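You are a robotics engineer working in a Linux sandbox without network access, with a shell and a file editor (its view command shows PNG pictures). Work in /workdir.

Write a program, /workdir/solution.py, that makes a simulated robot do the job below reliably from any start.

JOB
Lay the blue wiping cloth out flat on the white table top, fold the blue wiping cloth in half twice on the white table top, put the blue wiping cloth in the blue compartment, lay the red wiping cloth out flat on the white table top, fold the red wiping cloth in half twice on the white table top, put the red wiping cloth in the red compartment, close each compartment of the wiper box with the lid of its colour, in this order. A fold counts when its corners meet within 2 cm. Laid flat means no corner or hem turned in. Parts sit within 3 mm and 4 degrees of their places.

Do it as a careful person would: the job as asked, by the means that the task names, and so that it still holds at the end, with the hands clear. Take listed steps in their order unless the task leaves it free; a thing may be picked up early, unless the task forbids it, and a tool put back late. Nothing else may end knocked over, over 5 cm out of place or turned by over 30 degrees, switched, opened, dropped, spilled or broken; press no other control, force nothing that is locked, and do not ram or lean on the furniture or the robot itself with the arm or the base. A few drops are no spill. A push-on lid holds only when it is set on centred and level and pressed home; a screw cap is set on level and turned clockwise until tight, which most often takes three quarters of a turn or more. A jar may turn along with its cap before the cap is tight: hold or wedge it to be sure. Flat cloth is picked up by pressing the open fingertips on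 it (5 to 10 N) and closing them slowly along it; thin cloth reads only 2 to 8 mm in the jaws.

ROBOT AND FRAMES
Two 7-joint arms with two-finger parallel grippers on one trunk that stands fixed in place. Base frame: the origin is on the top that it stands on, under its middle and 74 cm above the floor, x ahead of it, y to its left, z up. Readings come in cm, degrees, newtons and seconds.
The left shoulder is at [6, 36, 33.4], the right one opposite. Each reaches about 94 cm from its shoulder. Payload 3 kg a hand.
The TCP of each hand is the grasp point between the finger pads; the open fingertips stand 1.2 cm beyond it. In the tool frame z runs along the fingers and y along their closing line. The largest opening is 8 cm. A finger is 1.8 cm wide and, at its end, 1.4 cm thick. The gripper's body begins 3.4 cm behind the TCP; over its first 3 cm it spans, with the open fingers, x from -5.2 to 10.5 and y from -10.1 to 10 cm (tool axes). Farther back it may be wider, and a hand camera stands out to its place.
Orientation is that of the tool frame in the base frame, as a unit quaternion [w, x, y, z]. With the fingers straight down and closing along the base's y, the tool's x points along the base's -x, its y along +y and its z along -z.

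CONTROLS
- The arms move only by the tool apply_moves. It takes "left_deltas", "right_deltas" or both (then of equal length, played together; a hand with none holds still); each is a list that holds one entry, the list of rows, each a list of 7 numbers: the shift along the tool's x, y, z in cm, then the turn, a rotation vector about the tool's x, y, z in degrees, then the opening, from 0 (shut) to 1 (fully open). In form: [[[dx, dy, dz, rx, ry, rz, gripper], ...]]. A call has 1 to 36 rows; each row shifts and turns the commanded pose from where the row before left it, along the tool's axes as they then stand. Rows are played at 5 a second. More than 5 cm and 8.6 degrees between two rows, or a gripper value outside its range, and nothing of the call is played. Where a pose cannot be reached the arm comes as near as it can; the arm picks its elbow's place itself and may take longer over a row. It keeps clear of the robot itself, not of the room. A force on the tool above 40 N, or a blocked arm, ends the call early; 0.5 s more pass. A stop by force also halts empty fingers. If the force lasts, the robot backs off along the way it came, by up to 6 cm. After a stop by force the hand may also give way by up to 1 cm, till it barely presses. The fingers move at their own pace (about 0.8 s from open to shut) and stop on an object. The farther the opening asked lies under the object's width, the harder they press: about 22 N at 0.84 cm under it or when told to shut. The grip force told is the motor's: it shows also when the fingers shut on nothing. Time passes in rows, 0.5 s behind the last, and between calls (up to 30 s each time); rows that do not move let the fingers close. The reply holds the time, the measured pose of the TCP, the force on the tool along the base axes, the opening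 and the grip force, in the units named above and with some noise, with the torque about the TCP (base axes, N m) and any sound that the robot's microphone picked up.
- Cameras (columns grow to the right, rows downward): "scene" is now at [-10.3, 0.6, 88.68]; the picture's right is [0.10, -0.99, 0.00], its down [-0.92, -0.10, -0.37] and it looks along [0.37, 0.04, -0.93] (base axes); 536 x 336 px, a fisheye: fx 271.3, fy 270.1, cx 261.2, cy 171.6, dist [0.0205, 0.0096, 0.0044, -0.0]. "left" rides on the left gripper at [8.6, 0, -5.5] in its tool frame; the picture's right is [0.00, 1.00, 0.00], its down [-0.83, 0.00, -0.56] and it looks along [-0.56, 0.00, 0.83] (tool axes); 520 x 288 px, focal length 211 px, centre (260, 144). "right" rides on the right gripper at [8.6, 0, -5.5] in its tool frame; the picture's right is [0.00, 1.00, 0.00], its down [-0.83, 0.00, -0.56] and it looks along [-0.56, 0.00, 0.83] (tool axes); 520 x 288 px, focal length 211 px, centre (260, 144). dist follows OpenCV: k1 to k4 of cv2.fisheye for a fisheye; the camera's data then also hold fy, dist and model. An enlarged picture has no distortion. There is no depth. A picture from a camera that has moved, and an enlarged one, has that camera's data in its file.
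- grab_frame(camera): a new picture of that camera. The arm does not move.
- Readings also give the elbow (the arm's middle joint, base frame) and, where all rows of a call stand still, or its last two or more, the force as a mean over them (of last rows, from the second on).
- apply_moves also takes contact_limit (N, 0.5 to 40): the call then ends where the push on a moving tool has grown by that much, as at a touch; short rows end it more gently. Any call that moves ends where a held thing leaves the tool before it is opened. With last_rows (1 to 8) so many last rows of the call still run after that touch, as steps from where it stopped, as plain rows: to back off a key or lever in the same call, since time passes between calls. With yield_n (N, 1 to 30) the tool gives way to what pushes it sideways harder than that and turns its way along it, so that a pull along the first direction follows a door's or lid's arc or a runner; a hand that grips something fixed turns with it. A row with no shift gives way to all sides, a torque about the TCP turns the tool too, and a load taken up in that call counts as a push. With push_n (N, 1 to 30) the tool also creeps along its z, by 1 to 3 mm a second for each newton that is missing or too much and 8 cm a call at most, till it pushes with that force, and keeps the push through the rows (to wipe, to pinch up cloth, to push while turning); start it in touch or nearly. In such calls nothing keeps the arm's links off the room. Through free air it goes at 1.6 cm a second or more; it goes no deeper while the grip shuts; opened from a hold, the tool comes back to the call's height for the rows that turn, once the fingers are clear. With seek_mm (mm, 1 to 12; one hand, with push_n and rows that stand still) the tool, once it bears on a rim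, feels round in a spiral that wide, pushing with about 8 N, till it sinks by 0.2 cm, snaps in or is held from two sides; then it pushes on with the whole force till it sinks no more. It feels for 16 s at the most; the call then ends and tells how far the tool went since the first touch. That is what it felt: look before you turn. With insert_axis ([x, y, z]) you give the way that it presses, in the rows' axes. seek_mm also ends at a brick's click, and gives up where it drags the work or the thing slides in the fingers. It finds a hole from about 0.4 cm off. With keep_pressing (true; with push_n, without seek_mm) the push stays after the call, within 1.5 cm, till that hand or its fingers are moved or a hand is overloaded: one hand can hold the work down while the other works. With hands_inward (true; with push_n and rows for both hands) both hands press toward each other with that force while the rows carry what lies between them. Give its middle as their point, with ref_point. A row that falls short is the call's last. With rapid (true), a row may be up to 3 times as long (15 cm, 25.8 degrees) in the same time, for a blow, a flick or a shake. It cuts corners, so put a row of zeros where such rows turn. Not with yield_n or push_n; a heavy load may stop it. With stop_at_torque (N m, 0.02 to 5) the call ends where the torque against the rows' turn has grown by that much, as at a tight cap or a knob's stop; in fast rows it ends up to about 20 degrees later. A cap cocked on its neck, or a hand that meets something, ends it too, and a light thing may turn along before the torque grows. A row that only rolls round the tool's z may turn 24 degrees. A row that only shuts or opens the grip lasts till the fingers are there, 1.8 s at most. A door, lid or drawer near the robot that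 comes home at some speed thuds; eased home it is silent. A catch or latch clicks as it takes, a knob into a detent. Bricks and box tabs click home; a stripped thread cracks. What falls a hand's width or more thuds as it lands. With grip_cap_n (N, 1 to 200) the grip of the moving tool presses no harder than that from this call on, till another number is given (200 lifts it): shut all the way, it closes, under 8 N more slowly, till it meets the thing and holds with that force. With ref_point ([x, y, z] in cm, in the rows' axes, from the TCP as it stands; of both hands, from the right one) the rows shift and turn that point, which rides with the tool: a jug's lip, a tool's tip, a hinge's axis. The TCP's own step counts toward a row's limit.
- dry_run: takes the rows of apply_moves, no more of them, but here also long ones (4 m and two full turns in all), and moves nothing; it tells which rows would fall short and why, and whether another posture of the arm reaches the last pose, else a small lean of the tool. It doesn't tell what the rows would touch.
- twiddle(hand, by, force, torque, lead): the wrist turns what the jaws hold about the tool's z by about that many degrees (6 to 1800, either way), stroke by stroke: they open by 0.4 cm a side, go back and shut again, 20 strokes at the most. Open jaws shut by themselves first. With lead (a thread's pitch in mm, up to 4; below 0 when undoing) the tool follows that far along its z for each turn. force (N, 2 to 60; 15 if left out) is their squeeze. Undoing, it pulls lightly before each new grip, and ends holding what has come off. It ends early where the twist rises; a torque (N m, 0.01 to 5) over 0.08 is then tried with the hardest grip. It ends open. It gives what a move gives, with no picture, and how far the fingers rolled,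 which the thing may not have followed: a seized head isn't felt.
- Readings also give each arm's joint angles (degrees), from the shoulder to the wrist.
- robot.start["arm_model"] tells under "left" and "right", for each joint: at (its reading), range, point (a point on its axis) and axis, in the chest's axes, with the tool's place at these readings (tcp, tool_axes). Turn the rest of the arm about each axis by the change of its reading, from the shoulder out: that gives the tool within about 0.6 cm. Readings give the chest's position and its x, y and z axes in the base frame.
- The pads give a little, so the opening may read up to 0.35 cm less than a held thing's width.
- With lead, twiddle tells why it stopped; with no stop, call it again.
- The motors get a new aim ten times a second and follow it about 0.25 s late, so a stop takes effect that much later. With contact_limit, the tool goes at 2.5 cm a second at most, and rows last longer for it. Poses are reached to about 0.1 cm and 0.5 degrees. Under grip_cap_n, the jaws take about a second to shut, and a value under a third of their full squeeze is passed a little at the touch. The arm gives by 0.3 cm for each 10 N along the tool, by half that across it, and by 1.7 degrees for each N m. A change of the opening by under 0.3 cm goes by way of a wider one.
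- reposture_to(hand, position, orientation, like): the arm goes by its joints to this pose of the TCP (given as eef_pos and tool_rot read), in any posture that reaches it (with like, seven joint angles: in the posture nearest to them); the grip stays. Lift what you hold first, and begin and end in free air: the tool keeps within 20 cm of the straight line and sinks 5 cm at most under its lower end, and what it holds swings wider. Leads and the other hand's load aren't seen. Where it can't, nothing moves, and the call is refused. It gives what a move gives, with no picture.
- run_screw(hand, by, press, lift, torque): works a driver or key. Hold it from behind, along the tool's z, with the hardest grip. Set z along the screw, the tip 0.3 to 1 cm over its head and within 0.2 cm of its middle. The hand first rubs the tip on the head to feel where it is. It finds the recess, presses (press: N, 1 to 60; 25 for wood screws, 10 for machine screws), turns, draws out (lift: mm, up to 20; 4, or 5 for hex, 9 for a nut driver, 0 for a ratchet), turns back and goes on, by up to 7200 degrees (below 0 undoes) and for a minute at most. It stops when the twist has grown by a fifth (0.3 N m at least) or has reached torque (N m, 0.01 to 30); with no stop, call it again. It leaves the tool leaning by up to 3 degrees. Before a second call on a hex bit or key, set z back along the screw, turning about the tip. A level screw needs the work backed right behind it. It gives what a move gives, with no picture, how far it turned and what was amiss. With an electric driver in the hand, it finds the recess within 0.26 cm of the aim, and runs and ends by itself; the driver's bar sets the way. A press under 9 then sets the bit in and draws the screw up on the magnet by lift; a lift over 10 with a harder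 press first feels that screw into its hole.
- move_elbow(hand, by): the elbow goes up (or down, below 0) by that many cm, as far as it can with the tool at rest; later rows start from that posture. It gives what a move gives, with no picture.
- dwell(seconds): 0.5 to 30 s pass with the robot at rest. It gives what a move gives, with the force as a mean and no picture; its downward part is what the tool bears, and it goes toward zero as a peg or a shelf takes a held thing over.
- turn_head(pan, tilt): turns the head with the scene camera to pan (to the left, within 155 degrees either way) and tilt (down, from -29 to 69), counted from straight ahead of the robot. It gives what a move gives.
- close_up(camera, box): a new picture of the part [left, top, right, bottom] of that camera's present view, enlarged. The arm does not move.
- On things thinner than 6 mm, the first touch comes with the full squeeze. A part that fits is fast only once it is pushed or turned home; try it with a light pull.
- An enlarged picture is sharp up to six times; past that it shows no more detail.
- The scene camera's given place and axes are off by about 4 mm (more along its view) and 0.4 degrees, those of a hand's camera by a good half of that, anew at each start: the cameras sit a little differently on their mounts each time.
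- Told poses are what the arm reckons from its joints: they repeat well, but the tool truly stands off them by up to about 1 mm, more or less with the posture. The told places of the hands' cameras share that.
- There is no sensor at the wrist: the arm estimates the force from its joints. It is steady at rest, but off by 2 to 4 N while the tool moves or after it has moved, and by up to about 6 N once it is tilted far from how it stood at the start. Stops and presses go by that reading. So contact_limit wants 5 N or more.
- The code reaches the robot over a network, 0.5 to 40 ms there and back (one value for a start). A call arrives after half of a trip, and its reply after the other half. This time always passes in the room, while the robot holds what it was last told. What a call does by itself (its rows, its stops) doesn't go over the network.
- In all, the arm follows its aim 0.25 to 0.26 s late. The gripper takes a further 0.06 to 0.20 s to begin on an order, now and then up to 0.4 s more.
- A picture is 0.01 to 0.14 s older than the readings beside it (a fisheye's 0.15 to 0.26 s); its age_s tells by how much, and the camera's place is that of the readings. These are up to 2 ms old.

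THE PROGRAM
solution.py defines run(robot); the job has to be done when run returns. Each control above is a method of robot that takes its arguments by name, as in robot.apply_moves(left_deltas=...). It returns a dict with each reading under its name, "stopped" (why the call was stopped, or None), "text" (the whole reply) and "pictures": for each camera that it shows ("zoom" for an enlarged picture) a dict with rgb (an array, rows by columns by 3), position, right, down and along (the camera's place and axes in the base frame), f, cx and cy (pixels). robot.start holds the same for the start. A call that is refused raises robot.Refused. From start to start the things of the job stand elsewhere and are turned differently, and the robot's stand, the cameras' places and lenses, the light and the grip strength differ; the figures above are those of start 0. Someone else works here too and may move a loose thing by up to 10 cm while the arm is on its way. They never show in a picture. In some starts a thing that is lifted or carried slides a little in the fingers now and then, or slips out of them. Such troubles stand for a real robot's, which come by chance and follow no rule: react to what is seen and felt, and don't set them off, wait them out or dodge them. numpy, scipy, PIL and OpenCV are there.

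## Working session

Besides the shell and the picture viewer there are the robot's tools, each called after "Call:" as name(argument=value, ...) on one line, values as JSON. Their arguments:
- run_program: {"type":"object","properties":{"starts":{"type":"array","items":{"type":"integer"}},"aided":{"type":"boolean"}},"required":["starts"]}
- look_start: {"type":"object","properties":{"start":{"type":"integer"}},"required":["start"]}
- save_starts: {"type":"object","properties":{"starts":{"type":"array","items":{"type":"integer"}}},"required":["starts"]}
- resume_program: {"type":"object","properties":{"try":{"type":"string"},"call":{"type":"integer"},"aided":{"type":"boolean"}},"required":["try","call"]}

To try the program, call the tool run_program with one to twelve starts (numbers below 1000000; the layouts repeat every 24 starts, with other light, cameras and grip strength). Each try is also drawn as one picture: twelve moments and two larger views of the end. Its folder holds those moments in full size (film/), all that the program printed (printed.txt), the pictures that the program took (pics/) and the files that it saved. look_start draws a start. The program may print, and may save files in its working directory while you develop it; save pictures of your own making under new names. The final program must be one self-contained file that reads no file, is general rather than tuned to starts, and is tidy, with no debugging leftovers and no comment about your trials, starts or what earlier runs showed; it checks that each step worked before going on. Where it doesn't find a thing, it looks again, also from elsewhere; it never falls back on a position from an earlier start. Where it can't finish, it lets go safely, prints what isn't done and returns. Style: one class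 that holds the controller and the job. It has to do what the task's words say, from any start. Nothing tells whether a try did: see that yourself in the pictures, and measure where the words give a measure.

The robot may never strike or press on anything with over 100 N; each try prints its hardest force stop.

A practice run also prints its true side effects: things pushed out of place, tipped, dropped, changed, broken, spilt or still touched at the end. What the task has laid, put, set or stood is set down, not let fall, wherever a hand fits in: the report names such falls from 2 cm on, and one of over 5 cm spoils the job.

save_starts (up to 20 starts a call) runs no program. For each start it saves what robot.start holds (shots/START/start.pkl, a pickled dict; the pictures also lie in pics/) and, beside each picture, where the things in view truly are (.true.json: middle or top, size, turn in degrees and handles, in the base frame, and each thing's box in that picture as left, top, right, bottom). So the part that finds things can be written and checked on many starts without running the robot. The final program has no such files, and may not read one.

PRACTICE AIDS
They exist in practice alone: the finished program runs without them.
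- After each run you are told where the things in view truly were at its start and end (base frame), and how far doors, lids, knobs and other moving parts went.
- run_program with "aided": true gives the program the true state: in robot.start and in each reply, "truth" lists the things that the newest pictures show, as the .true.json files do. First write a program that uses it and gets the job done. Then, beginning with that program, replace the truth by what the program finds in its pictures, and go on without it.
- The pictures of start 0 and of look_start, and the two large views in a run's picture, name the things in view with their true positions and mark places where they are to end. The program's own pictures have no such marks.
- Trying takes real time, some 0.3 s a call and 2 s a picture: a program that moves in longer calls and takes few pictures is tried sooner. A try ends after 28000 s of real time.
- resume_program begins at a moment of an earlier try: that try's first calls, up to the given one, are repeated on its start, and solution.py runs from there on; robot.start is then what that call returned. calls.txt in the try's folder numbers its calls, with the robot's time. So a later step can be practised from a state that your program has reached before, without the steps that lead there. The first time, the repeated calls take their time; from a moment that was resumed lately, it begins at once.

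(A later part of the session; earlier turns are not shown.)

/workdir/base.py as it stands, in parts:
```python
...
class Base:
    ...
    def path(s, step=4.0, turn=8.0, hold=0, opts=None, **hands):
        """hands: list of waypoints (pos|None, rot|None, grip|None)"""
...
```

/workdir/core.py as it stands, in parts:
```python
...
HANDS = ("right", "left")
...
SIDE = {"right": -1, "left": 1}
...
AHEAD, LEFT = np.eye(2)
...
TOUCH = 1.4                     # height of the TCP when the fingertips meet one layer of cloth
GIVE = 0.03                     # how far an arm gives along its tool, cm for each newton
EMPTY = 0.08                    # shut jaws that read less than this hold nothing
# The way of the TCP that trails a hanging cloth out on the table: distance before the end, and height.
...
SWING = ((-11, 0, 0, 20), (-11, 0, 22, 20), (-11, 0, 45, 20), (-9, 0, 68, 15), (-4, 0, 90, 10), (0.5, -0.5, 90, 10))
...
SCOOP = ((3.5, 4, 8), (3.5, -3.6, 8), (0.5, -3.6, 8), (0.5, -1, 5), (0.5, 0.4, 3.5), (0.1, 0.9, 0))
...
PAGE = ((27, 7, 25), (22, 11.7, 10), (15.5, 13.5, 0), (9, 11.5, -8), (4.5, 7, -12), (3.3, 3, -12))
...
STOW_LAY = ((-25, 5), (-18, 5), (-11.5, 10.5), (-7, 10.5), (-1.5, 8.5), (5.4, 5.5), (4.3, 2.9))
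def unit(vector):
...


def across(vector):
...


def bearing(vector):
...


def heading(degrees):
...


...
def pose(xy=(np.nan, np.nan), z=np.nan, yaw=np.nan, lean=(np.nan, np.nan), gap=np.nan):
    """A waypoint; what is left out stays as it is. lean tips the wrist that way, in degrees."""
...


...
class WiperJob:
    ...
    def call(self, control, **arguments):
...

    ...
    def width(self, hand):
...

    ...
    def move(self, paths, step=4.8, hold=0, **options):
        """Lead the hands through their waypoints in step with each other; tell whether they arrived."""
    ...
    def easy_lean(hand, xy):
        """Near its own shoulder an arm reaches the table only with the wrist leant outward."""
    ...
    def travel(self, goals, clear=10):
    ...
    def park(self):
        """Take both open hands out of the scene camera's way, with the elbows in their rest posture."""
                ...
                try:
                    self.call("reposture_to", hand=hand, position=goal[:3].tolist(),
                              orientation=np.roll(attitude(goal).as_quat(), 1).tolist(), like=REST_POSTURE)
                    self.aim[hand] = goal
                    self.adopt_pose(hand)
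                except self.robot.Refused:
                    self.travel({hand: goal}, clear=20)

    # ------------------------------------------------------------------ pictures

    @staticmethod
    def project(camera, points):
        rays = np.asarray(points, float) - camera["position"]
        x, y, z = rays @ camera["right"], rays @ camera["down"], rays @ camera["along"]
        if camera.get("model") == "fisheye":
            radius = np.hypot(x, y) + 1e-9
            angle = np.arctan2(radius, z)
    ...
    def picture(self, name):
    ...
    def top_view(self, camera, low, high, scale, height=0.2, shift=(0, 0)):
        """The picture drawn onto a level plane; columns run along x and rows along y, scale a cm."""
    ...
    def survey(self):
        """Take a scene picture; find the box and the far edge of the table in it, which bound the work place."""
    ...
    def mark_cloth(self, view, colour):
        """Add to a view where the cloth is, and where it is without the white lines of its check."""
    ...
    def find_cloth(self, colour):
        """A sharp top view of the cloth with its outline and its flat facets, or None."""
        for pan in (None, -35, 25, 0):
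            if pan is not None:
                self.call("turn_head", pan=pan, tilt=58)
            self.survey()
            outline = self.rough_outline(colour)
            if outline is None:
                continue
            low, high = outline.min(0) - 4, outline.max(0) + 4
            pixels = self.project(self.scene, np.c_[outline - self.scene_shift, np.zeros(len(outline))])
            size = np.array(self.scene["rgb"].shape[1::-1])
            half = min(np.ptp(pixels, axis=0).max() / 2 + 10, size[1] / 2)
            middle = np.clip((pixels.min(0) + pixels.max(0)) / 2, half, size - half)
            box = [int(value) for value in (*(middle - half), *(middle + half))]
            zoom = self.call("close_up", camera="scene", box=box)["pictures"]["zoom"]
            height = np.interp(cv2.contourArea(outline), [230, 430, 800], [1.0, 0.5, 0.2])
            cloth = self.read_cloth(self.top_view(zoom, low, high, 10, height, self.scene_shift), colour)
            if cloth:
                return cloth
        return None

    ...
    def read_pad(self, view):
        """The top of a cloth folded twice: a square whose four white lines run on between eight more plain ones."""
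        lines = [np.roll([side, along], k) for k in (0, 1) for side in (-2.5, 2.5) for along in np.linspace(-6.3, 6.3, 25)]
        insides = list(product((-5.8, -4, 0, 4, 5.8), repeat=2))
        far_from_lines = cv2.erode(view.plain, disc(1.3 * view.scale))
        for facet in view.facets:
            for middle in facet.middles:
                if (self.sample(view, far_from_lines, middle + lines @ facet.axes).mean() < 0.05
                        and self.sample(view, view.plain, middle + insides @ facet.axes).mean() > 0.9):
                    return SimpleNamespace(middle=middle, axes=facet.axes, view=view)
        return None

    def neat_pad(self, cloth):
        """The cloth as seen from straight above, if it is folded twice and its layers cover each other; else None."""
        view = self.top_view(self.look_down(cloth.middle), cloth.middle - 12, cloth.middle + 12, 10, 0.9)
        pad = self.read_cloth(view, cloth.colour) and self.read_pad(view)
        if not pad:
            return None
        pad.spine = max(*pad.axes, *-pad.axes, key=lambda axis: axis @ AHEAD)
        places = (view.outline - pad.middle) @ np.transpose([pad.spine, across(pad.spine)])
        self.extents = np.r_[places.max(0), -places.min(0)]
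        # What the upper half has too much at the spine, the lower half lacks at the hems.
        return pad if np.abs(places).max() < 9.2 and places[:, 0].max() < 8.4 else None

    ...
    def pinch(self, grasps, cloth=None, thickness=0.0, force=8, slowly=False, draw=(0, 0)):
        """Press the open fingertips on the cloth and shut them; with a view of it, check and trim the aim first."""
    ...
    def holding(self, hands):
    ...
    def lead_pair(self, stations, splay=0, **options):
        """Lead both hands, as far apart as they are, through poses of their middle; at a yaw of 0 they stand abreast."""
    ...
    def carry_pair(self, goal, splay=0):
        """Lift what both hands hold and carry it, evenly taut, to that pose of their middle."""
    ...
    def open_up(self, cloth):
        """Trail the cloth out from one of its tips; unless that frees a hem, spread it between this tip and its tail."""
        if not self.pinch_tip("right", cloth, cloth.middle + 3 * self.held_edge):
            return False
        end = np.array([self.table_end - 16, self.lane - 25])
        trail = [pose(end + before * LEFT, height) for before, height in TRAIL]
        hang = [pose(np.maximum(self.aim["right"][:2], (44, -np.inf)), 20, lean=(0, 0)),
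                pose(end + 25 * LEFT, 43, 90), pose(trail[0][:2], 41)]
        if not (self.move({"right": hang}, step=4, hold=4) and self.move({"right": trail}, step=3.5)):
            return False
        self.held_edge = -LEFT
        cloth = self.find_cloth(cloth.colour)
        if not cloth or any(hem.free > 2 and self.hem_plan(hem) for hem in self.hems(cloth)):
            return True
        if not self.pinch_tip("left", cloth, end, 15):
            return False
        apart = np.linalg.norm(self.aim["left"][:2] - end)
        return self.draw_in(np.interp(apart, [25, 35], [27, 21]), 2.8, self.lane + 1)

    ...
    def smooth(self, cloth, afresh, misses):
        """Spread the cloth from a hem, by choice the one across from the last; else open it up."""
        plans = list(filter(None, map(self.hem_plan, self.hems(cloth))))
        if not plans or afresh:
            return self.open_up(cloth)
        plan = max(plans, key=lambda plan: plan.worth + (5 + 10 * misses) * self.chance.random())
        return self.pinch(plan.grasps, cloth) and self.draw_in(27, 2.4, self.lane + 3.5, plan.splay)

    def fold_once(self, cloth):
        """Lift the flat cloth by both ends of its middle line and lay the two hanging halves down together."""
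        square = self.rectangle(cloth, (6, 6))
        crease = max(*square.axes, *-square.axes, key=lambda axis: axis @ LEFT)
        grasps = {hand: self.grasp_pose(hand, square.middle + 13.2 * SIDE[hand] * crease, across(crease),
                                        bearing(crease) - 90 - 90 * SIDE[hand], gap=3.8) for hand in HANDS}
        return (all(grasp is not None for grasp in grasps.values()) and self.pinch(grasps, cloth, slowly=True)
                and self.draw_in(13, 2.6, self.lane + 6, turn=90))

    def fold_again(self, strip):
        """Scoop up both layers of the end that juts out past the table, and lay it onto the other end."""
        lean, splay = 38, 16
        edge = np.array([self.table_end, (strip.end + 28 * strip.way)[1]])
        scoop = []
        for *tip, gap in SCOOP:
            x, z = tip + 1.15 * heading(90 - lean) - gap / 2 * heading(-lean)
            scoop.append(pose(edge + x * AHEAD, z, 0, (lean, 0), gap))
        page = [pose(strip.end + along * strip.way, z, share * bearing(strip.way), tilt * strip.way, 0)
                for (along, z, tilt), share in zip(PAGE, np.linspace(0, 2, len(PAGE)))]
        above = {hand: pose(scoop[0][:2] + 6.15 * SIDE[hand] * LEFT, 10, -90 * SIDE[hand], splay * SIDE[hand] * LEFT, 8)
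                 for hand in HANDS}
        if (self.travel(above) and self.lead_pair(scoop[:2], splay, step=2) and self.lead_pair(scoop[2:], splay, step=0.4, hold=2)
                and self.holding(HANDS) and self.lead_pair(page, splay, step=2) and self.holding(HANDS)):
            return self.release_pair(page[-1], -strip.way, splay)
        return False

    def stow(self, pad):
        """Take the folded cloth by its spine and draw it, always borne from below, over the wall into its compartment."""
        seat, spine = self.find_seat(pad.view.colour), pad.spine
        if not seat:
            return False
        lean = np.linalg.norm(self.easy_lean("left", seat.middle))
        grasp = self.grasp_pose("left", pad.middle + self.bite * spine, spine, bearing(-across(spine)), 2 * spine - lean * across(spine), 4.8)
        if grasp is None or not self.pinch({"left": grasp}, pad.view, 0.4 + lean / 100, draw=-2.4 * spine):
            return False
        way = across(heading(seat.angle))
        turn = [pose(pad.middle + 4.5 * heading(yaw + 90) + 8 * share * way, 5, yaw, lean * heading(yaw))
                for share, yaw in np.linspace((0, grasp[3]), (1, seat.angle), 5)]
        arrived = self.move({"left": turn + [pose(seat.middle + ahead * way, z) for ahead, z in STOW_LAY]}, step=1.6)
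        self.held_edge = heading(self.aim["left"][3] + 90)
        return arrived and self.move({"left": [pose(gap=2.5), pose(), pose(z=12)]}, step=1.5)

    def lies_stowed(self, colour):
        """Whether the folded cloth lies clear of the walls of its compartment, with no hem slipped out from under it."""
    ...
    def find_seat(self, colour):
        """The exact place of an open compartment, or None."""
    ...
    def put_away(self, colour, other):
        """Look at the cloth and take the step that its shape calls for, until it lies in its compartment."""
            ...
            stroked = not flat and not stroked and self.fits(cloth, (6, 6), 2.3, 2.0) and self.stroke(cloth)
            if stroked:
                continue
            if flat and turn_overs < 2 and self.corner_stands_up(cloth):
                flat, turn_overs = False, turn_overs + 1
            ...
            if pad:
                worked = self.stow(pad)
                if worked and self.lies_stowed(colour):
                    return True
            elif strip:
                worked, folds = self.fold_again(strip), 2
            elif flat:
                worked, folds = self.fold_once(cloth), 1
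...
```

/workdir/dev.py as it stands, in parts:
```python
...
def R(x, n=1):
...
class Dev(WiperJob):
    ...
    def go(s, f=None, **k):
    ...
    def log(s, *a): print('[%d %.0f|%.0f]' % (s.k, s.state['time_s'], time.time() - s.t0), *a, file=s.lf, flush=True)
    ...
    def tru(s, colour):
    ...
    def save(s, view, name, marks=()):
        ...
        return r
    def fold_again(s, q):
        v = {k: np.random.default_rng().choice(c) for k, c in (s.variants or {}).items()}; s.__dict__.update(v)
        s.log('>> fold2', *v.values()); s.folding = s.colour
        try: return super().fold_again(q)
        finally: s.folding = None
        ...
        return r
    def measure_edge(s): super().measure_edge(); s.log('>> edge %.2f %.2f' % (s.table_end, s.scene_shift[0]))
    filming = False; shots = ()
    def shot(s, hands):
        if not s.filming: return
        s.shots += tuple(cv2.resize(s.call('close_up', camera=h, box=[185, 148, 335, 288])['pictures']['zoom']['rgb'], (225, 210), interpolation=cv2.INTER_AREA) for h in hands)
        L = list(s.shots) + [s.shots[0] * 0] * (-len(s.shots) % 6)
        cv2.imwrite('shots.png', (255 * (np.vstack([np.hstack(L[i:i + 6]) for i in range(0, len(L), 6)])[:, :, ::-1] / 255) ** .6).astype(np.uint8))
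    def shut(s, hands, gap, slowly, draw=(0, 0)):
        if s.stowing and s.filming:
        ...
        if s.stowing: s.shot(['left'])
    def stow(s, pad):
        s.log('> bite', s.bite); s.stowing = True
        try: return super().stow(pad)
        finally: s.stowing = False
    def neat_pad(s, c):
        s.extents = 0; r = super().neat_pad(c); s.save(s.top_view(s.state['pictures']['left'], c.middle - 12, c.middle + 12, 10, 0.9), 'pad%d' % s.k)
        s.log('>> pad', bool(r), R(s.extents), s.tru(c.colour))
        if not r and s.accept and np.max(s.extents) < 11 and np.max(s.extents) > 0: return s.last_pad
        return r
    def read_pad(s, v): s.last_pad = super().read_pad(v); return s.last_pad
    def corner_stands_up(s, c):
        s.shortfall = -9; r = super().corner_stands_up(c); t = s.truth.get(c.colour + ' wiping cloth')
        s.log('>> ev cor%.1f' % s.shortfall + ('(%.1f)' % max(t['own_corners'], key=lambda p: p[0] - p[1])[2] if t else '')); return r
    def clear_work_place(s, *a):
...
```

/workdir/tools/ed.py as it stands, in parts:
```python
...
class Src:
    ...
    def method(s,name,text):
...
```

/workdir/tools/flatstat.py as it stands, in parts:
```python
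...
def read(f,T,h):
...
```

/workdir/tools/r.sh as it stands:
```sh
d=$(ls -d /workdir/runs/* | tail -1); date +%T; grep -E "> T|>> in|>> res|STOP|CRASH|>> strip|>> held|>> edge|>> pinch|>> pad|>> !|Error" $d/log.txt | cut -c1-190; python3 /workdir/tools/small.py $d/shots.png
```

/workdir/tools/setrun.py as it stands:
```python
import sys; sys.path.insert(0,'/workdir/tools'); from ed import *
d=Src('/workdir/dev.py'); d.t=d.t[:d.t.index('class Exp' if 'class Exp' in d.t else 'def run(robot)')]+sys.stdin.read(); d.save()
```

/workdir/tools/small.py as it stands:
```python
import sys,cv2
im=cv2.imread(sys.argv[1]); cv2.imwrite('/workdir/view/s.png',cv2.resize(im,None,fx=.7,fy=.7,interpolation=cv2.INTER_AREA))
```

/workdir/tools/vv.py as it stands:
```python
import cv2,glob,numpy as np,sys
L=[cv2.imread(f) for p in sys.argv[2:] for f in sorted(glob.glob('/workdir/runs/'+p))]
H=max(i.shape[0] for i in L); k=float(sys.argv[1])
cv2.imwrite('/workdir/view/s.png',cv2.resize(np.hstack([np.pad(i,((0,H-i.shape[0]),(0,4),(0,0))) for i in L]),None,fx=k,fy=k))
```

View /workdir/view/s.png

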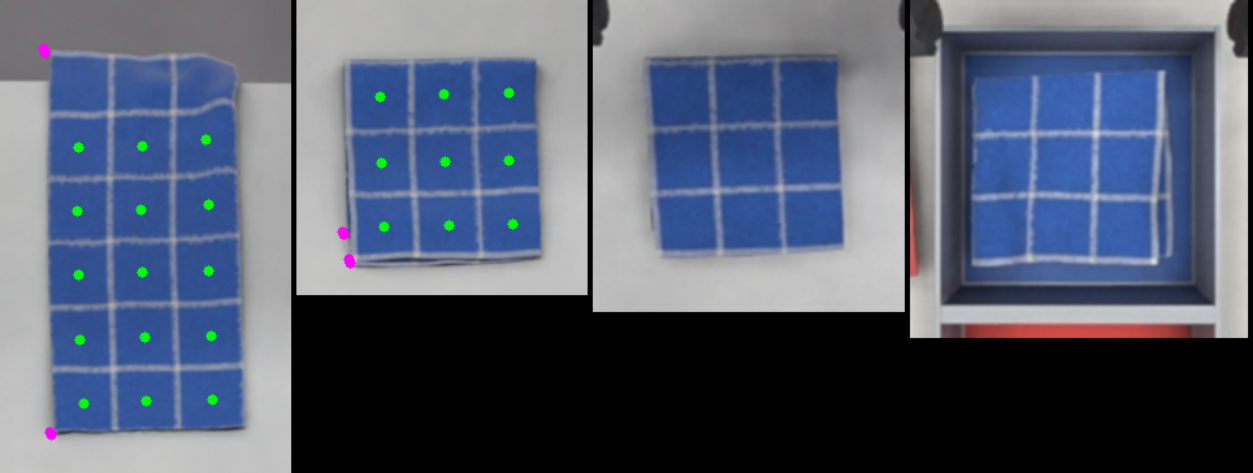

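```bash
cd /workdir && cp core.py old/core_0300.py && python3 - <<'E'
import sys; sys.path.insert(0,'tools'); from ed import *
s=Src()
s.method('draw_in','''
    def draw_in(self, length, y, onward, splay=0):
        """Let that length of cloth hang just past the table's far edge and draw it in: the edge wipes its hems out."""
        edge = np.array([self.table_end, y])
        above = pose(edge + 4 * AHEAD, length + 3.5, 0, (-10, 0), 0)
        ramp = ((4, 0.65 * length), (-0.1 * length, 0.4 * length), (-0.5 * length, 2.6 + 0.08 * length))
        stations = [pose(edge + x * AHEAD, z, 0, (-20, 0), 0) for x, z in ramp] + onward
        if self.carry_pair(above, splay) and self.lead_pair(stations, splay, step=2.5) and self.holding(HANDS):
            return True
        # Whichever hand still has the cloth must haul all of it up, or it would slide off the table.
        inward = (self.table_end - 20 - (self.aim["left"][0] + self.aim["right"][0]) / 2) * AHEAD
        self.move({hand: [pose(self.aim[hand][:2] + inward, 36, lean=SIDE[hand] * splay * LEFT)] for hand in HANDS}, step=3)
        return False

    def spread(self, length, height, y, splay=0):
        """Lay out the cloth that both hands hold. Near the trunk the wrists have to lean away from it."""
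        end = pose((self.table_end - length - 4, y), height, 0, (np.interp(length, [13, 27], [-20, 8]), 0), 0)
        return self.draw_in(length, y, [end], splay) and self.release_pair(end, -AHEAD, splay)
''')
s.rep("return self.draw_in(np.interp(apart","return self.spread(np.interp(apart")
s.rep("self.draw_in(27, 2.4, self.lane + 3.5, plan.splay)","self.spread(27, 2.4, self.lane + 3.5, plan.splay)")
s.rep('''        return (all(grasp is not None for grasp in grasps.values()) and self.pinch(grasps, cloth, slowly=True)
                and self.draw_in(13, 2.6, self.lane + 6, turn=90))
''','''        edge = np.array([self.table_end, self.lane + 6])
        swing = [pose(edge + (x, y) + 13.2 * (across(heading(yaw)) - LEFT), 2.6, yaw, -lean * heading(yaw), 0)
                 for x, y, yaw, lean in SWING]
        return (all(grasp is not None for grasp in grasps.values()) and self.pinch(grasps, cloth, slowly=True)
                and self.draw_in(13, edge[1], swing) and self.release_pair(swing[-1], -LEFT, 0))
''')
s.method('fold_again','''
    def scoop(self, y):
        """The poses that bring the outer finger up from under cloth that juts out past the table, and shut the jaws."""
        lean, stations = 38, []
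        for *tip, gap in SCOOP:
            x, z = tip + 1.15 * heading(90 - lean) - gap / 2 * heading(-lean)
            stations.append(pose((self.table_end + x, y), z, 0, (lean, 0), gap))
        return stations

    def fold_again(self, strip):
        """Scoop up both layers of the strip's end, lay the strip out from it, and turn that end onto the other one."""
        splay, y = 16, self.lane + 10
        scoop = self.scoop((strip.end + 28 * strip.way)[1])
        above = {hand: pose(scoop[0][:2] + 6.15 * SIDE[hand] * LEFT, 10, -90 * SIDE[hand], splay * SIDE[hand] * LEFT, 8)
                 for hand in HANDS}
        page = [pose((self.table_end + x, y), z, 0, (lean, 0), 0) for x, z, lean in PAGE]
        return (self.travel(above) and self.lead_pair(scoop[:2], splay, step=2)
                and self.lead_pair(scoop[2:], splay, step=0.4, hold=2) and self.holding(HANDS)
                and self.draw_in(27, y, page[:1], splay) and self.lead_pair(page[1:], splay, step=2)
                and self.release_pair(page[-1], AHEAD, splay))
''')
import re
s.t=re.sub(r"PAGE = .*","PAGE = ((-31, 3, 0), (-28.5, 7, 0), (-24, 11, 0), (-18.5, 12.5, 5), (-13.5, 10.5, 15), (-9.5, 6.5, 22), (-8, 3, 22))",s.t)
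s.save()
E
cat > tools/exp_e.py <<'E'
class Exp(Dev):
    box = [160, 128, 360, 288]
    def shot(s, hands, box=None):
        s.shots += tuple(cv2.resize(s.call('close_up', camera=h, box=box or s.box)['pictures']['zoom']['rgb'], (400, 320), interpolation=cv2.INTER_AREA)[::-1, ::SIDE[h]] for h in hands if h == 'left' or box)
        L = list(s.shots) + [s.shots[0] * 0] * (-len(s.shots) % 4)
        cv2.imwrite('shots.png', (255 * (np.vstack([np.hstack(L[i:i + 4]) for i in range(0, len(L), 4)])[:, :, ::-1] / 255) ** 0.6).astype(np.uint8))
    def look(s, name, hands=('left',)):
        s.shot(hands); s.log('> T', name, s.width('right'), s.width('left'), s.tru('blue'))
    def release_pair(s, st, way, splay):
        if splay:
            s.shot(HANDS, [80, 0, 440, 288]); s.lead_pair([st + pose(0.5 * way, 0, 0, (0, 0), 3.2)], splay, step=1.3, hold=2); s.look('open')
        return super().release_pair(st, way, splay)
def f(s):
    s.park(); s.survey(); s.table_end = 61.9
    for k in s.seats.values(): k.middle[1] = 39
    s.scene_shift[1] = 0.4
    s.put_away('blue', None); s.park(); c = s.find_cloth('blue'); s.neat_pad(c)
def run(robot):
    Exp(robot).go(f, rounds=2)
E
python3 tools/setrun.py < tools/exp_e.py
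```

```text
(no output)
```

Call:
resume_program(try="040_start3", call=81, aided=true)

```text
start 3: the program ran to its end; ended at 262 s after 46 calls; force stops 0; side effects: none; picture: runs/088_start3/film.png
truly, at the start (base frame, cm): blue wiping cloth middle [48.5, -15.3, 1.8], its own corners [[47.1, -16.9, 0.1], [41.3, -9.3, 3.0], [44.9, -18.1, 5.2], [58.4, -21.1, 0.1]], 25% lying open; white table top top [19.5, 11.0, 0.0], turned 90.0 degrees; blue compartment top [48.3, 39.0, 0.4], turned 90.0 degrees; red wiping cloth middle [22.5, -16.7, 1.5], its own corners [[23.2, -27.4, 0.1], [26.2, -18.1, 0.1], [31.3, -6.5, 0.1], [14.7, -11.4, 0.1]], 32% lying open; red compartment top [28.7, 39.0, 0.4], turned 90.0 degrees; blue lid middle [14.7, 65.6, 1.8], turned 129.0 degrees; red lid middle [48.7, 61.6, 1.8], turned 94.0 degrees
truly, at the end (base frame, cm): blue wiping cloth middle [49.9, 8.8, 0.4], its own corners [[56.6, 15.1, 1.1], [56.1, 15.3, 1.2], [57.0, 16.6, 0.1], [56.7, 16.4, 0.3]], 27% lying open; white table top top [19.5, 11.0, 0.0], turned 90.0 degrees; blue compartment top [48.3, 39.0, 0.4], turned 90.0 degrees; red wiping cloth middle [47.6, -47.1, 2.2], its own corners [[45.8, -52.2, 0.1], [52.6, -44.9, 0.1], [56.3, -51.2, 0.5], [48.3, -45.9, 0.2]], 19% lying open; red compartment top [28.7, 39.0, 0.4], turned 90.0 degrees; blue lid middle [14.7, 65.6, 1.8], turned 129.0 degrees; red lid middle [48.7, 61.6, 1.8], turned 94.0 degrees; wiper box middle [38.5, 39.0, 2.5], turned 90.0 degrees
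```

```bash
cd /workdir && bash tools/r.sh; cp view/s.png view/t.png; python3 tools/vv.py 1.3 '088*/v0[2-9]*'
```

```text
03:00:57
[14 199|43] >> pinch True r [42,-13,90] w0.27 l [42,13,-90] w0.24
[23 222|97] >> strip True [33.8,-3.8,0.6,1.5,-0.5,0.2] open 0.51 top 0.8 pair 1.2 all 29.7 [[63.7,3.4,-0.7],[63.8,3.5,0.5],[34.1,3.3,0.4],[34.4,3.3,0.3]]
[26 233|116] >> held 0.27 0.27 open 0.51 top 2.6 pair 0.4 all 28.8 [[63.2,3.3,2.4],[63.2,3.2,2.5],[34.5,3.5,0.5],[34.8,3.5,0.3]]
[28 237|126] >> held 0.27 0.27 open 0.06 top 31.5 pair 1.2 all 29.9 [[65.6,14.9,31.5],[65.5,14.8,31.3],[66.6,15.3,1.6],[67.6,15.2,2.2]]
[30 242|151] >> held 0.27 0.27 open 0.47 top 4.0 pair 0.8 all 27.1 [[30.8,15.0,4.0],[30.7,14.9,3.9],[57.5,16.4,0.1],[56.8,16.1,0.4]]
[32 246|166] >> held 0.27 0.27 open 0.27 top 3.8 pair 0.5 all 5.0 [[54.2,14.8,3.8],[54.1,14.7,3.8],[56.9,16.6,0.1],[56.5,16.5,0.3]]
[37 247|171] > T open 3.18 3.18 open 0.27 top 3.4 pair 0.4 all 4.2 [[55.4,14.5,3.4],[55.1,14.7,3.3],[57.0,16.6,0.1],[56.8,16.4,0.3]]
[46 262|189] >> pad False [8.9,7.4,6.4,7.5] open 0.27 top 1.6 pair 0.5 all 1.9 [[56.6,15.1,1.1],[56.1,15.3,1.2],[57.0,16.6,0.1],[56.7,16.4,0.3]]
```

View /workdir/view/t.png

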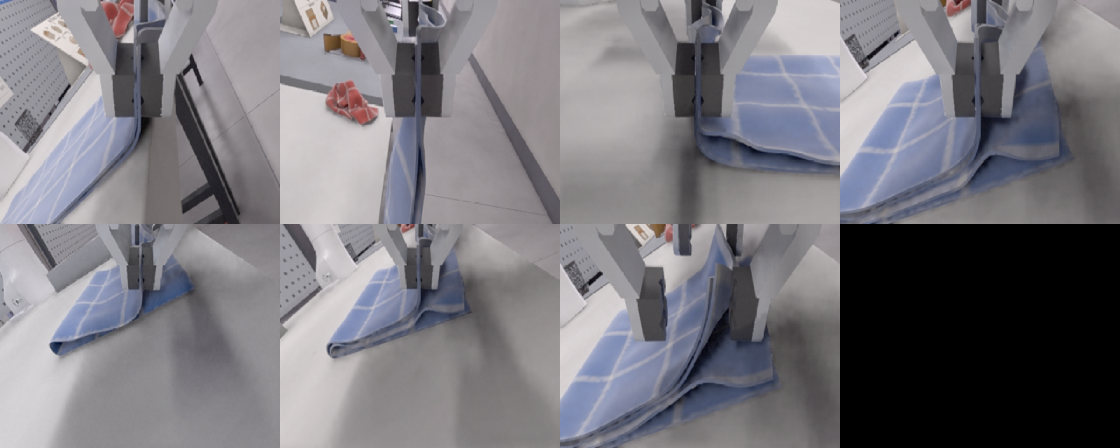

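View /workdir/view/s.png

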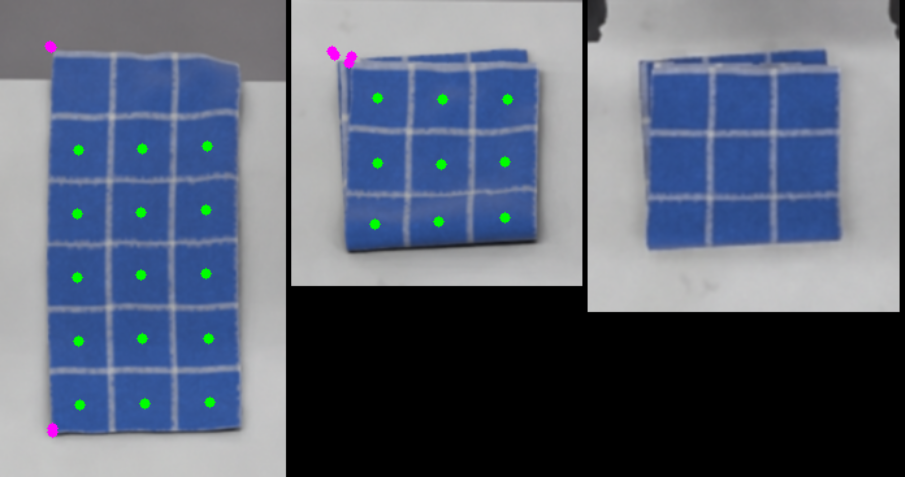

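```bash
cd /workdir && python3 - <<'E'
import sys; sys.path.insert(0,'tools'); from ed import *
s=Src()
s.method('fold_again','''
    def strip_corner(self, colour, edge):
        """The far left corner of the strip that lies before that point of the table's edge, seen from the left hand."""
        view = self.top_view(self.picture("left"), edge - (11, -2), edge + (5, 12), 10, 0.4)
        outlines = self.outlines(view, self.mark_cloth(view, colour).mask, 8)
        return np.percentile(outlines[0], 90, axis=0) if outlines else None

    def fold_again(self, strip, colour):
        """Scoop up both layers of the strip's end, lay the strip out from it, and turn that end onto the other one."""
        splay, edge = 16, np.array([self.table_end, (strip.end + 28 * strip.way)[1]])
        self.travel({hand: pose(edge + 6.2 * SIDE[hand] * LEFT, 10, -90 * SIDE[hand], splay * SIDE[hand] * LEFT, 8)
                     for hand in HANDS})
        corner = self.strip_corner(colour, edge)
        if corner is None or np.abs(corner - edge - (2, 7.4)).max() > 1.5:
            return False
        scoop = self.scoop(corner[1] - 7.4)
        edge[1] = self.lane + 10
        page = [pose(edge + x * AHEAD, z, 0, (lean, 0), 0) for x, z, lean in PAGE]
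        if not (self.lead_pair(scoop[:2], splay, step=2) and self.lead_pair(scoop[2:], splay, step=0.4, hold=2)
                and self.holding(HANDS) and self.draw_in(27, edge[1], page[:1], splay)
                and self.lead_pair(page[1:], splay, step=2)):
            return False
        corner = self.strip_corner(colour, edge)
        if corner is None:
            return False
        # A strip that hung askew in the jaws lies askew, and its held end is turned as far the other way.
        end = corner - 7.4 * LEFT
        way = unit(end - page[0][:2])
        lay = [pose(end - short * way + 7.4 * way[1] * AHEAD, z, 2 * bearing(way), 22 * way, 0) for short, z in ((4.2, 6.5), (2.6, 3))]
        return self.lead_pair(lay, splay, step=2) and self.release_pair(lay[-1], way, splay)

    def push_to_edge(self, pad):
        """Push the folded cloth at its spine until its hems jut out past the table."""
        spine = pad.middle - (pad.spine + 0.9) * AHEAD
        return (self.travel({"left": pose(spine - 2 * AHEAD, 10, 0, (0, 0), 8)})
                and self.move({"left": [pose(z=TOUCH + 1)]}, step=3)
                and self.move({"left": [pose(z=TOUCH + 0.1), pose(spine + (2.3 - pad.jut) * AHEAD),
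                                        pose(spine + (1 - pad.jut) * AHEAD), pose(z=4)]}, step=0.6))
''')
s.method('stow','''
    def stow(self, pad):
        """Take the folded cloth by all four hems and draw it, always borne from below, over the wall into its compartment."""
        seat = self.find_seat(pad.view.colour)
        if not seat:
            return False
        lean = np.linalg.norm(self.easy_lean("left", seat.middle))
        scoop = self.scoop(pad.middle[1]) + pose((0, 0), 0, -90 - lean / 3, -lean * LEFT, 0)
        if not (self.travel({"left": np.r_[scoop[0, :2], 10, scoop[0, 3:]]}) and self.move({"left": scoop[:2]}, step=2)
                and self.move({"left": scoop[2:]}, step=0.4, hold=2) and self.holding(["left"])):
            return False
        way = across(heading(seat.angle))
        turn = [pose(pad.middle + 4.5 * heading(yaw + 90) - 4 * share * AHEAD, 4.5, yaw, lean * heading(yaw) + 15 * heading(yaw + 90))
                for share, yaw in np.linspace((0, -90), (1, seat.angle), 5)]
        arrived = self.move({"left": turn + [pose(seat.middle + ahead * way, z, lean=lean * heading(seat.angle)) for ahead, z in STOW_LAY]}, step=1.6)
        return arrived and self.move({"left": [pose(gap=2.5), pose(), pose(z=12)]}, step=1.5)
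''')
s.rep("np.linspace(-6.3, 6.3, 25)]","np.linspace(-5.3, 5.3, 25)]")
s.rep("(-5.8, -4, 0, 4, 5.8)","(-4.8, -3.8, 0, 3.8, 4.8)")
s.rep('''        pad.spine = max(*pad.axes, *-pad.axes, key=lambda axis: axis @ AHEAD)
        places = (view.outline - pad.middle) @ np.transpose([pad.spine, across(pad.spine)])
''','''        pad.way = max(*pad.axes, *-pad.axes, key=lambda axis: axis @ AHEAD)
        places = (view.outline - pad.middle) @ np.transpose([pad.way, across(pad.way)])
        pad.spine, pad.jut = -places[:, 0].min(), pad.middle[0] + 7.3 - self.table_end
''')
s.rep("np.abs(places).max() < 9.2 and places[:, 0].max() < 8.4","np.abs(places).max() < 9.0 and pad.spine < 7.2")
s.rep('''            if pad:
                worked = self.stow(pad)''','''            if pad and pad.jut < 1.3:
                worked = self.push_to_edge(pad)
            elif pad:
                worked = self.stow(pad)''')
s.rep("self.fold_again(strip)","self.fold_again(strip, colour)")
s.save()
d=Src('dev.py')
d.rep("def fold_again(s, q):","def fold_again(s, *q):"); d.rep("super().fold_again(q)","super().fold_again(*q)")
d.rep("    def measure_edge(s):","""    def strip_corner(s, c, e):
        r = super().strip_corner(c, e); s.log('>> corner', r is not None and R(r, 2), R(e), s.tru(c)); return r
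    def measure_edge(s):""")
a=d.t.index("    def shut(s, hands"); b=d.t.index("    def neat_pad(s, c):")
d.t=d.t[:a]+'''    def stow(s, pad):
        s.stowing = True
        try: return super().stow(pad)
        finally: s.stowing = False
    def move(s, paths, *a, **k):
        if not s.stowing or k.get('step') not in (0.4, 1.6, 1.5): return super().move(paths, *a, **k)
        p = paths['left']; cuts = [0, 5, 6, 8, 10, 11, 99] if s.filming and k['step'] == 1.6 else [0, 2, 99] if s.filming and k['step'] == 1.5 else [0, 99]
        for i, j in zip(cuts, cuts[1:]):
            if not len(p[i:j]): break
            r = super().move({'left': p[i:j]}, *a, **k); s.log('>> stow', r, s.width('left'), s.tru(s.colour)); s.shot(['left'], [110, 48, 410, 288])
            if not r: break
        return r
'''+d.t[b:]
d.rep("def shot(s, hands):\n        if not s.filming","def shot(s, hands, box=[185, 148, 335, 288]):\n        if not s.filming"); d.rep("box=[185, 148, 335, 288])['pictures']","box=box)['pictures']")
d.save()
E
sed -i 's/|>> edge/|>> corner|>> stow|>> edge/' tools/r.sh
python3 - <<'E'
t=open('/workdir/tools/exp_e.py').read()
a=t.index("    def release_pair"); b=t.index("def f(s)")
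t=t[:a]+t[b:]
t=t.replace("; s.park(); c = s.find_cloth('blue'); s.neat_pad(c)","").replace("rounds=2","rounds=4, filming=True, accept=True").replace("        s.shots +=","        if not box: return\n        s.shots +=")
open('/workdir/tools/exp_e.py','w').write(t)
E
python3 tools/setrun.py < tools/exp_e.py
```

```text
(no output)
```

Call:
resume_program(try="040_start3", call=81, aided=true)

```text
start 3: the program ran to its end; ended at 305 s after 73 calls; force stops 0; side effects: none; picture: runs/089_start3/film.png
truly, at the start (base frame, cm): blue wiping cloth middle [48.5, -15.3, 1.8], its own corners [[47.1, -16.9, 0.1], [41.3, -9.3, 3.0], [44.9, -18.1, 5.2], [58.4, -21.1, 0.1]], 25% lying open; white table top top [19.5, 11.0, 0.0], turned 90.0 degrees; blue compartment top [48.3, 39.0, 0.4], turned 90.0 degrees; red wiping cloth middle [22.5, -16.7, 1.5], its own corners [[23.2, -27.4, 0.1], [26.2, -18.1, 0.1], [31.3, -6.5, 0.1], [14.7, -11.4, 0.1]], 32% lying open; red compartment top [28.7, 39.0, 0.4], turned 90.0 degrees; blue lid middle [14.7, 65.6, 1.8], turned 129.0 degrees; red lid middle [48.7, 61.6, 1.8], turned 94.0 degrees
truly, at the end (base frame, cm): blue wiping cloth middle [48.3, 39.8, 1.6], its own corners [[41.8, 48.1, 3.2], [47.5, 38.7, 2.2], [47.0, 29.9, 2.1], [44.4, 48.1, 0.5]], 27% lying open; white table top top [19.5, 11.0, 0.0], turned 90.0 degrees; blue compartment top [48.3, 39.0, 0.4], turned 90.0 degrees; red wiping cloth middle [47.6, -47.1, 2.2], its own corners [[45.8, -52.2, 0.1], [52.6, -44.9, 0.1], [56.3, -51.2, 0.5], [48.3, -45.9, 0.2]], 19% lying open; red compartment top [28.7, 39.0, 0.4], turned 90.0 degrees; blue lid middle [14.7, 65.6, 1.8], turned 129.0 degrees; red lid middle [48.7, 61.6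, 1.8], turned 94.0 degrees; wiper box middle [38.5, 39.0, 2.5], turned 90.0 degrees
```

```bash
cd /workdir && bash tools/r.sh; cp view/s.png view/t.png; python3 tools/vv.py 1.1 '089*/v0[3-9]*'
```

```text
03:07:32
[14 190|28] >> pinch True r [42,-13,90] w0.24 l [42,13,-90] w0.24
[23 214|75] >> strip True [33.9,-3.8,0.5,1.6,-0.4,0.3] open 0.51 top 0.8 pair 1.1 all 29.7 [[63.7,3.4,-0.7],[63.8,3.6,0.4],[34.1,3.3,0.5],[34.4,3.3,0.3]]
[25 218|79] >> corner [63.3,3.58] [61.9,-3.5] open 0.51 top 0.8 pair 1.1 all 29.7 [[63.7,3.4,-0.7],[63.8,3.6,0.4],[34.1,3.3,0.5],[34.4,3.3,0.3]]
[27 225|95] >> held 0.27 0.3 open 0.51 top 2.6 pair 0.3 all 28.8 [[63.4,3.3,2.3],[63.4,3.3,2.4],[34.7,3.7,0.5],[34.9,3.6,0.3]]
[28 229|108] >> held 0.27 0.3 open 0.05 top 31.5 pair 1.4 all 29.9 [[65.7,15.2,31.3],[65.6,15.2,31.2],[66.3,15.0,1.4],[67.5,14.8,2.0]]
[29 234|125] >> held 0.27 0.3 open 0.47 top 3.8 pair 0.7 all 27.0 [[31.0,15.2,3.7],[30.9,15.2,3.6],[57.7,15.7,0.1],[57.1,15.5,0.4]]
[30 238|142] >> held 0.27 0.3 open 0.26 top 3.8 pair 0.4 all 4.6 [[54.4,15.2,3.6],[54.3,15.1,3.5],[57.3,15.8,0.1],[57.0,15.6,0.3]]
[31 238|144] >> corner [56.9,15.9] [61.9,8.2] open 0.26 top 3.8 pair 0.4 all 4.6 [[54.4,15.2,3.6],[54.3,15.1,3.5],[57.3,15.8,0.1],[57.0,15.6,0.3]]
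[32 239|151] >> held 0.27 0.3 open 0.26 top 3.8 pair 0.5 all 4.4 [[54.7,15.4,3.6],[54.7,15.4,3.6],[57.3,15.8,0.1],[56.9,15.6,0.3]]
[41 255|173] >> pad True [8.1,7.3,6.4,7.5] open 0.26 top 1.5 pair 0.5 all 1.7 [[56.7,15.8,1.1],[56.3,15.8,1.4],[57.4,15.7,0.1],[57.1,15.6,0.3]]
[49 273|202] >> pad True [6.8,7.3,6.5,7.5] open 0.26 top 1.5 pair 1.1 all 3.3 [[64.1,15.7,-1.0],[64.4,15.7,0.1],[62.9,15.6,-2.8],[63.4,15.4,-2.4]]
[54 286|221] >> stow True 0.39 open 0.24 top 3.8 pair 2.7 all 4.6 [[65.5,14.4,-0.7],[65.3,15.3,1.8],[64.3,15.4,-2.7],[64.8,13.5,-1.8]]
[56 291|241] >> stow True 0.36 open 0.26 top 6.5 pair 6.7 all 9.7 [[51.9,18.6,3.4],[46.6,15.5,6.0],[51.0,21.8,0.1],[52.6,18.1,1.9]]
[58 292|248] >> stow True 0.36 open 0.25 top 6.9 pair 4.4 all 7.2 [[43.2,18.4,5.2],[41.9,16.7,6.0],[42.2,20.8,0.1],[44.7,18.6,2.9]]
[60 295|267] >> stow True 0.36 open 0.17 top 12.4 pair 9.4 all 11.3 [[42.6,31.4,10.9],[41.5,29.5,11.4],[41.1,29.3,0.1],[43.8,31.8,8.8]]
[62 297|278] >> stow True 0.36 open 0.22 top 10.5 pair 15.7 all 16.9 [[42.2,40.9,8.9],[41.3,38.7,9.8],[45.1,26.8,0.1],[43.5,41.2,6.2]]
[64 298|287] >> stow True 0.36 open 0.24 top 7.5 pair 17.0 all 18.7 [[42.1,47.5,6.0],[41.2,45.2,6.8],[47.0,29.9,2.1],[43.4,48.0,3.2]]
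[66 299|292] >> stow True 0.39 open 0.23 top 5.2 pair 17.1 all 18.5 [[43.8,48.1,3.2],[41.9,46.0,4.6],[47.0,29.9,2.1],[44.7,48.1,1.1]]
[68 301|298] >> stow True 2.49 open 0.24 top 4.9 pair 13.1 all 18.6 [[43.4,48.1,3.1],[41.1,41.6,2.1],[47.0,29.9,2.1],[44.4,48.1,0.5]]
[70 303|305] >> stow True 2.49 open 0.27 top 4.3 pair 8.8 all 19.0 [[41.8,48.1,3.2],[47.5,38.7,2.2],[47.0,29.9,2.1],[44.4,48.1,0.5]]
[73 305|311] >> inbox False 0.0 open 0.27 top 4.3 pair 8.8 all 19.0 [[41.8,48.1,3.2],[47.5,38.7,2.2],[47.0,29.9,2.1],[44.4,48.1,0.5]]
```

View /workdir/view/t.png

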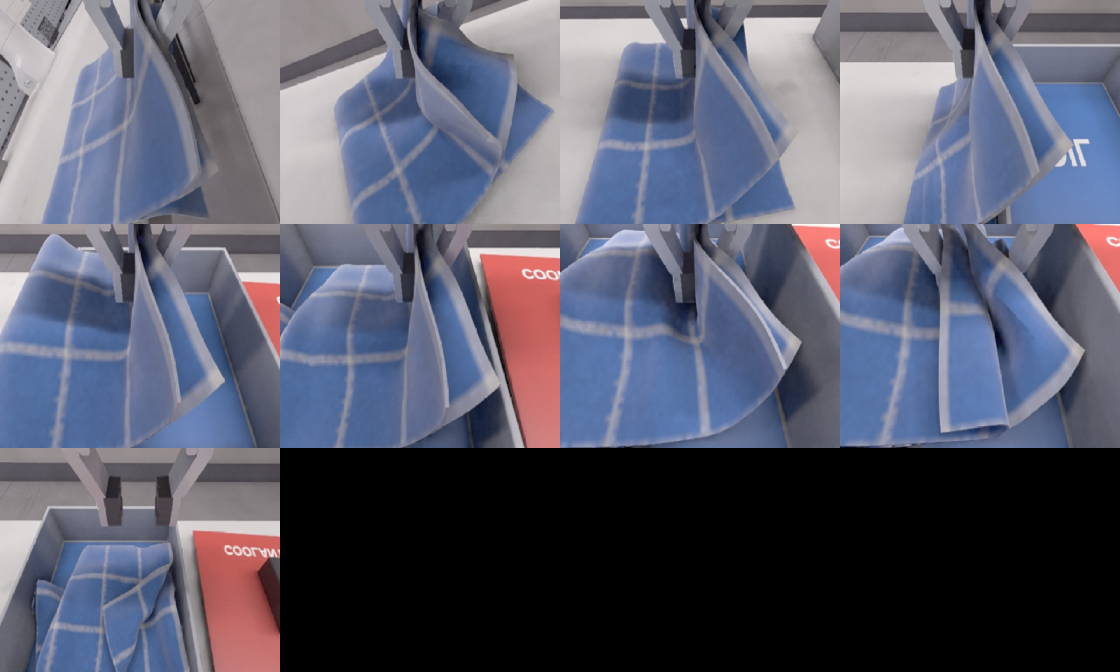

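View /workdir/view/s.png

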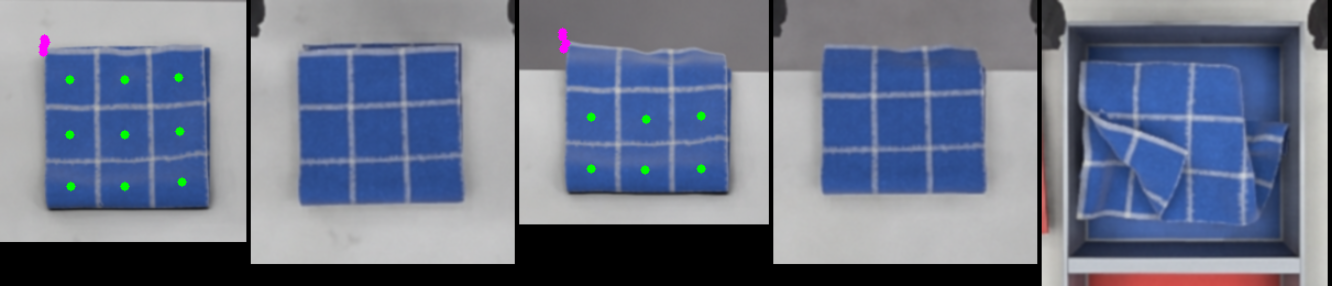

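```bash
cd /workdir && cp core.py old/core_0310_slay.py && python3 - <<'E'
import sys; sys.path.insert(0,'tools'); from ed import *
s=Src()
import re
s.t=re.sub(r"PAGE = .*","PAGE = ((6, 4, 15), (9.5, 6, 5), (6, 9, 5), (1.5, 11.5, 0), (-3.5, 12.5, -5), (-8.5, 10.5, -15))",s.t)
s.method('strip_corner','''
    def strip_bounds(self, colour, middle):
        """Least and greatest x and y of the left half of the strip round that point, seen from the left hand."""
        view = self.top_view(self.picture("left"), middle - (6, -2), middle + (6, 12), 10, 0.4)
        outlines = self.outlines(view, self.mark_cloth(view, colour).mask, 8)
        return np.percentile(outlines[0], (10, 90), axis=0) if outlines else np.full((2, 2), np.inf)
''')
s.method('fold_again','''
    def fold_again(self, strip, colour):
        """Scoop up both layers of the end that juts out past the table, and lay it onto the other end."""
        splay, edge = 16, np.array([self.table_end, (strip.end + 28 * strip.way)[1]])
        self.travel({hand: pose(edge + 6.2 * SIDE[hand] * LEFT, 10, -90 * SIDE[hand], splay * SIDE[hand] * LEFT, 8)
                     for hand in HANDS})
        far_end = self.strip_bounds(colour, edge - 2 * AHEAD)[1] - 7.4 * LEFT
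        if np.abs(far_end - edge - 1.7 * AHEAD).max() > 1.2:
            return False
        edge[1] = far_end[1]
        scoop = self.scoop(edge[1])
        page = [pose(edge + x * AHEAD, z, 0, (lean, 0), 0) for x, z, lean in PAGE]
        if not (self.lead_pair(scoop[:2], splay, step=2) and self.lead_pair(scoop[2:], splay, step=0.4, hold=2)
                and self.holding(HANDS) and self.lead_pair(page, splay, step=2)):
            return False
        end = self.strip_bounds(colour, edge - 17 * AHEAD).diagonal() - 7.4 * LEFT
        if np.abs(end - edge + 17 * AHEAD).max() > 4:
            return False
        # A strip that is askew in the jaws lies askew, and its held end is turned as far the other way.
        way = unit((-27, end[1] - edge[1]))
        lay = [pose(end - short * way - 7.4 * way[1] * AHEAD, z, 2 * bearing(-way), 22 * way, 0) for short, z in ((4, 6.5), (2.3, 3))]
        return self.lead_pair(lay, splay, step=2) and self.release_pair(lay[-1] + pose((0, 0), 0.5, 0, (0, 0), 0), way, splay)
''')
s.method('push_to_edge','''
    def push_to_edge(self, pad):
        """Push the folded cloth by its creased side, slantwise, until its spine juts out past the table."""
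        def behind(middle, way, gap, z):
            return pose(middle - 1.8 * way - (8.3 + gap) * across(way), z, bearing(way) - 90, (0, 0), 7)

        goal = np.array([pad.middle[0] + JUT - pad.jut, self.lane + 13])
        return (self.travel({"left": behind(pad.middle, pad.way, 2, 10)})
                and self.move({"left": [pose(z=TOUCH + 1)]}, step=3)
                and self.move({"left": [pose(z=TOUCH), behind(pad.middle, pad.way, 0, TOUCH), behind(goal, AHEAD, 0, TOUCH),
                                        behind(goal, AHEAD, 1, TOUCH), pose(z=3)]}, step=0.6))
''')
s.rep("EMPTY = 0.08 ","JUT = 2.6                       # how far the spine of a folded cloth is pushed out past the table to be taken\nEMPTY = 0.08 ")
s.rep("pad.spine, pad.jut = -places[:, 0].min(), pad.middle[0] + 7.3 - self.table_end","pad.spine = places[:, 0].max()\n        pad.jut = pad.middle[0] + pad.spine - self.table_end")
s.rep("pad.jut < 1.3","pad.jut < JUT - 1")
s.save()
d=Src('dev.py')
d.t=d.t.replace('strip_corner','strip_bounds'); d.save()
E
python3 tools/setrun.py < tools/exp_e.py
```

```text
(no output)
```

Call:
resume_program(try="040_start3", call=81, aided=true)

```text
start 3: the program ran to its end; ended at 304 s after 71 calls; force stops 0; side effects: none; picture: runs/090_start3/film.png
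truly, at the start (base frame, cm): blue wiping cloth middle [48.5, -15.3, 1.8], its own corners [[47.1, -16.9, 0.1], [41.3, -9.3, 3.0], [44.9, -18.1, 5.2], [58.4, -21.1, 0.1]], 25% lying open; white table top top [19.5, 11.0, 0.0], turned 90.0 degrees; blue compartment top [48.3, 39.0, 0.4], turned 90.0 degrees; red wiping cloth middle [22.5, -16.7, 1.5], its own corners [[23.2, -27.4, 0.1], [26.2, -18.1, 0.1], [31.3, -6.5, 0.1], [14.7, -11.4, 0.1]], 32% lying open; red compartment top [28.7, 39.0, 0.4], turned 90.0 degrees; blue lid middle [14.7, 65.6, 1.8], turned 129.0 degrees; red lid middle [48.7, 61.6, 1.8], turned 94.0 degrees
truly, at the end (base frame, cm): blue wiping cloth middle [47.6, 41.4, 1.1], its own corners [[41.1, 34.3, 1.3], [41.3, 33.9, 0.8], [41.2, 34.0, 0.6], [41.2, 34.3, 0.5]], 25% lying open; white table top top [19.5, 11.0, 0.0], turned 90.0 degrees; blue compartment top [48.3, 39.0, 0.4], turned 90.0 degrees; red wiping cloth middle [47.6, -47.1, 2.2], its own corners [[45.8, -52.2, 0.1], [52.6, -44.9, 0.1], [56.3, -51.2, 0.5], [48.3, -45.9, 0.2]], 19% lying open; red compartment top [28.7, 39.0, 0.4], turned 90.0 degrees; blue lid middle [14.7, 65.6, 1.8], turned 129.0 degrees; red lid middle [48.7, 61.6, 1.8], turned 94.0 degrees; wiper box middle [38.5, 39.0, 2.5], turned 90.0 degrees
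```

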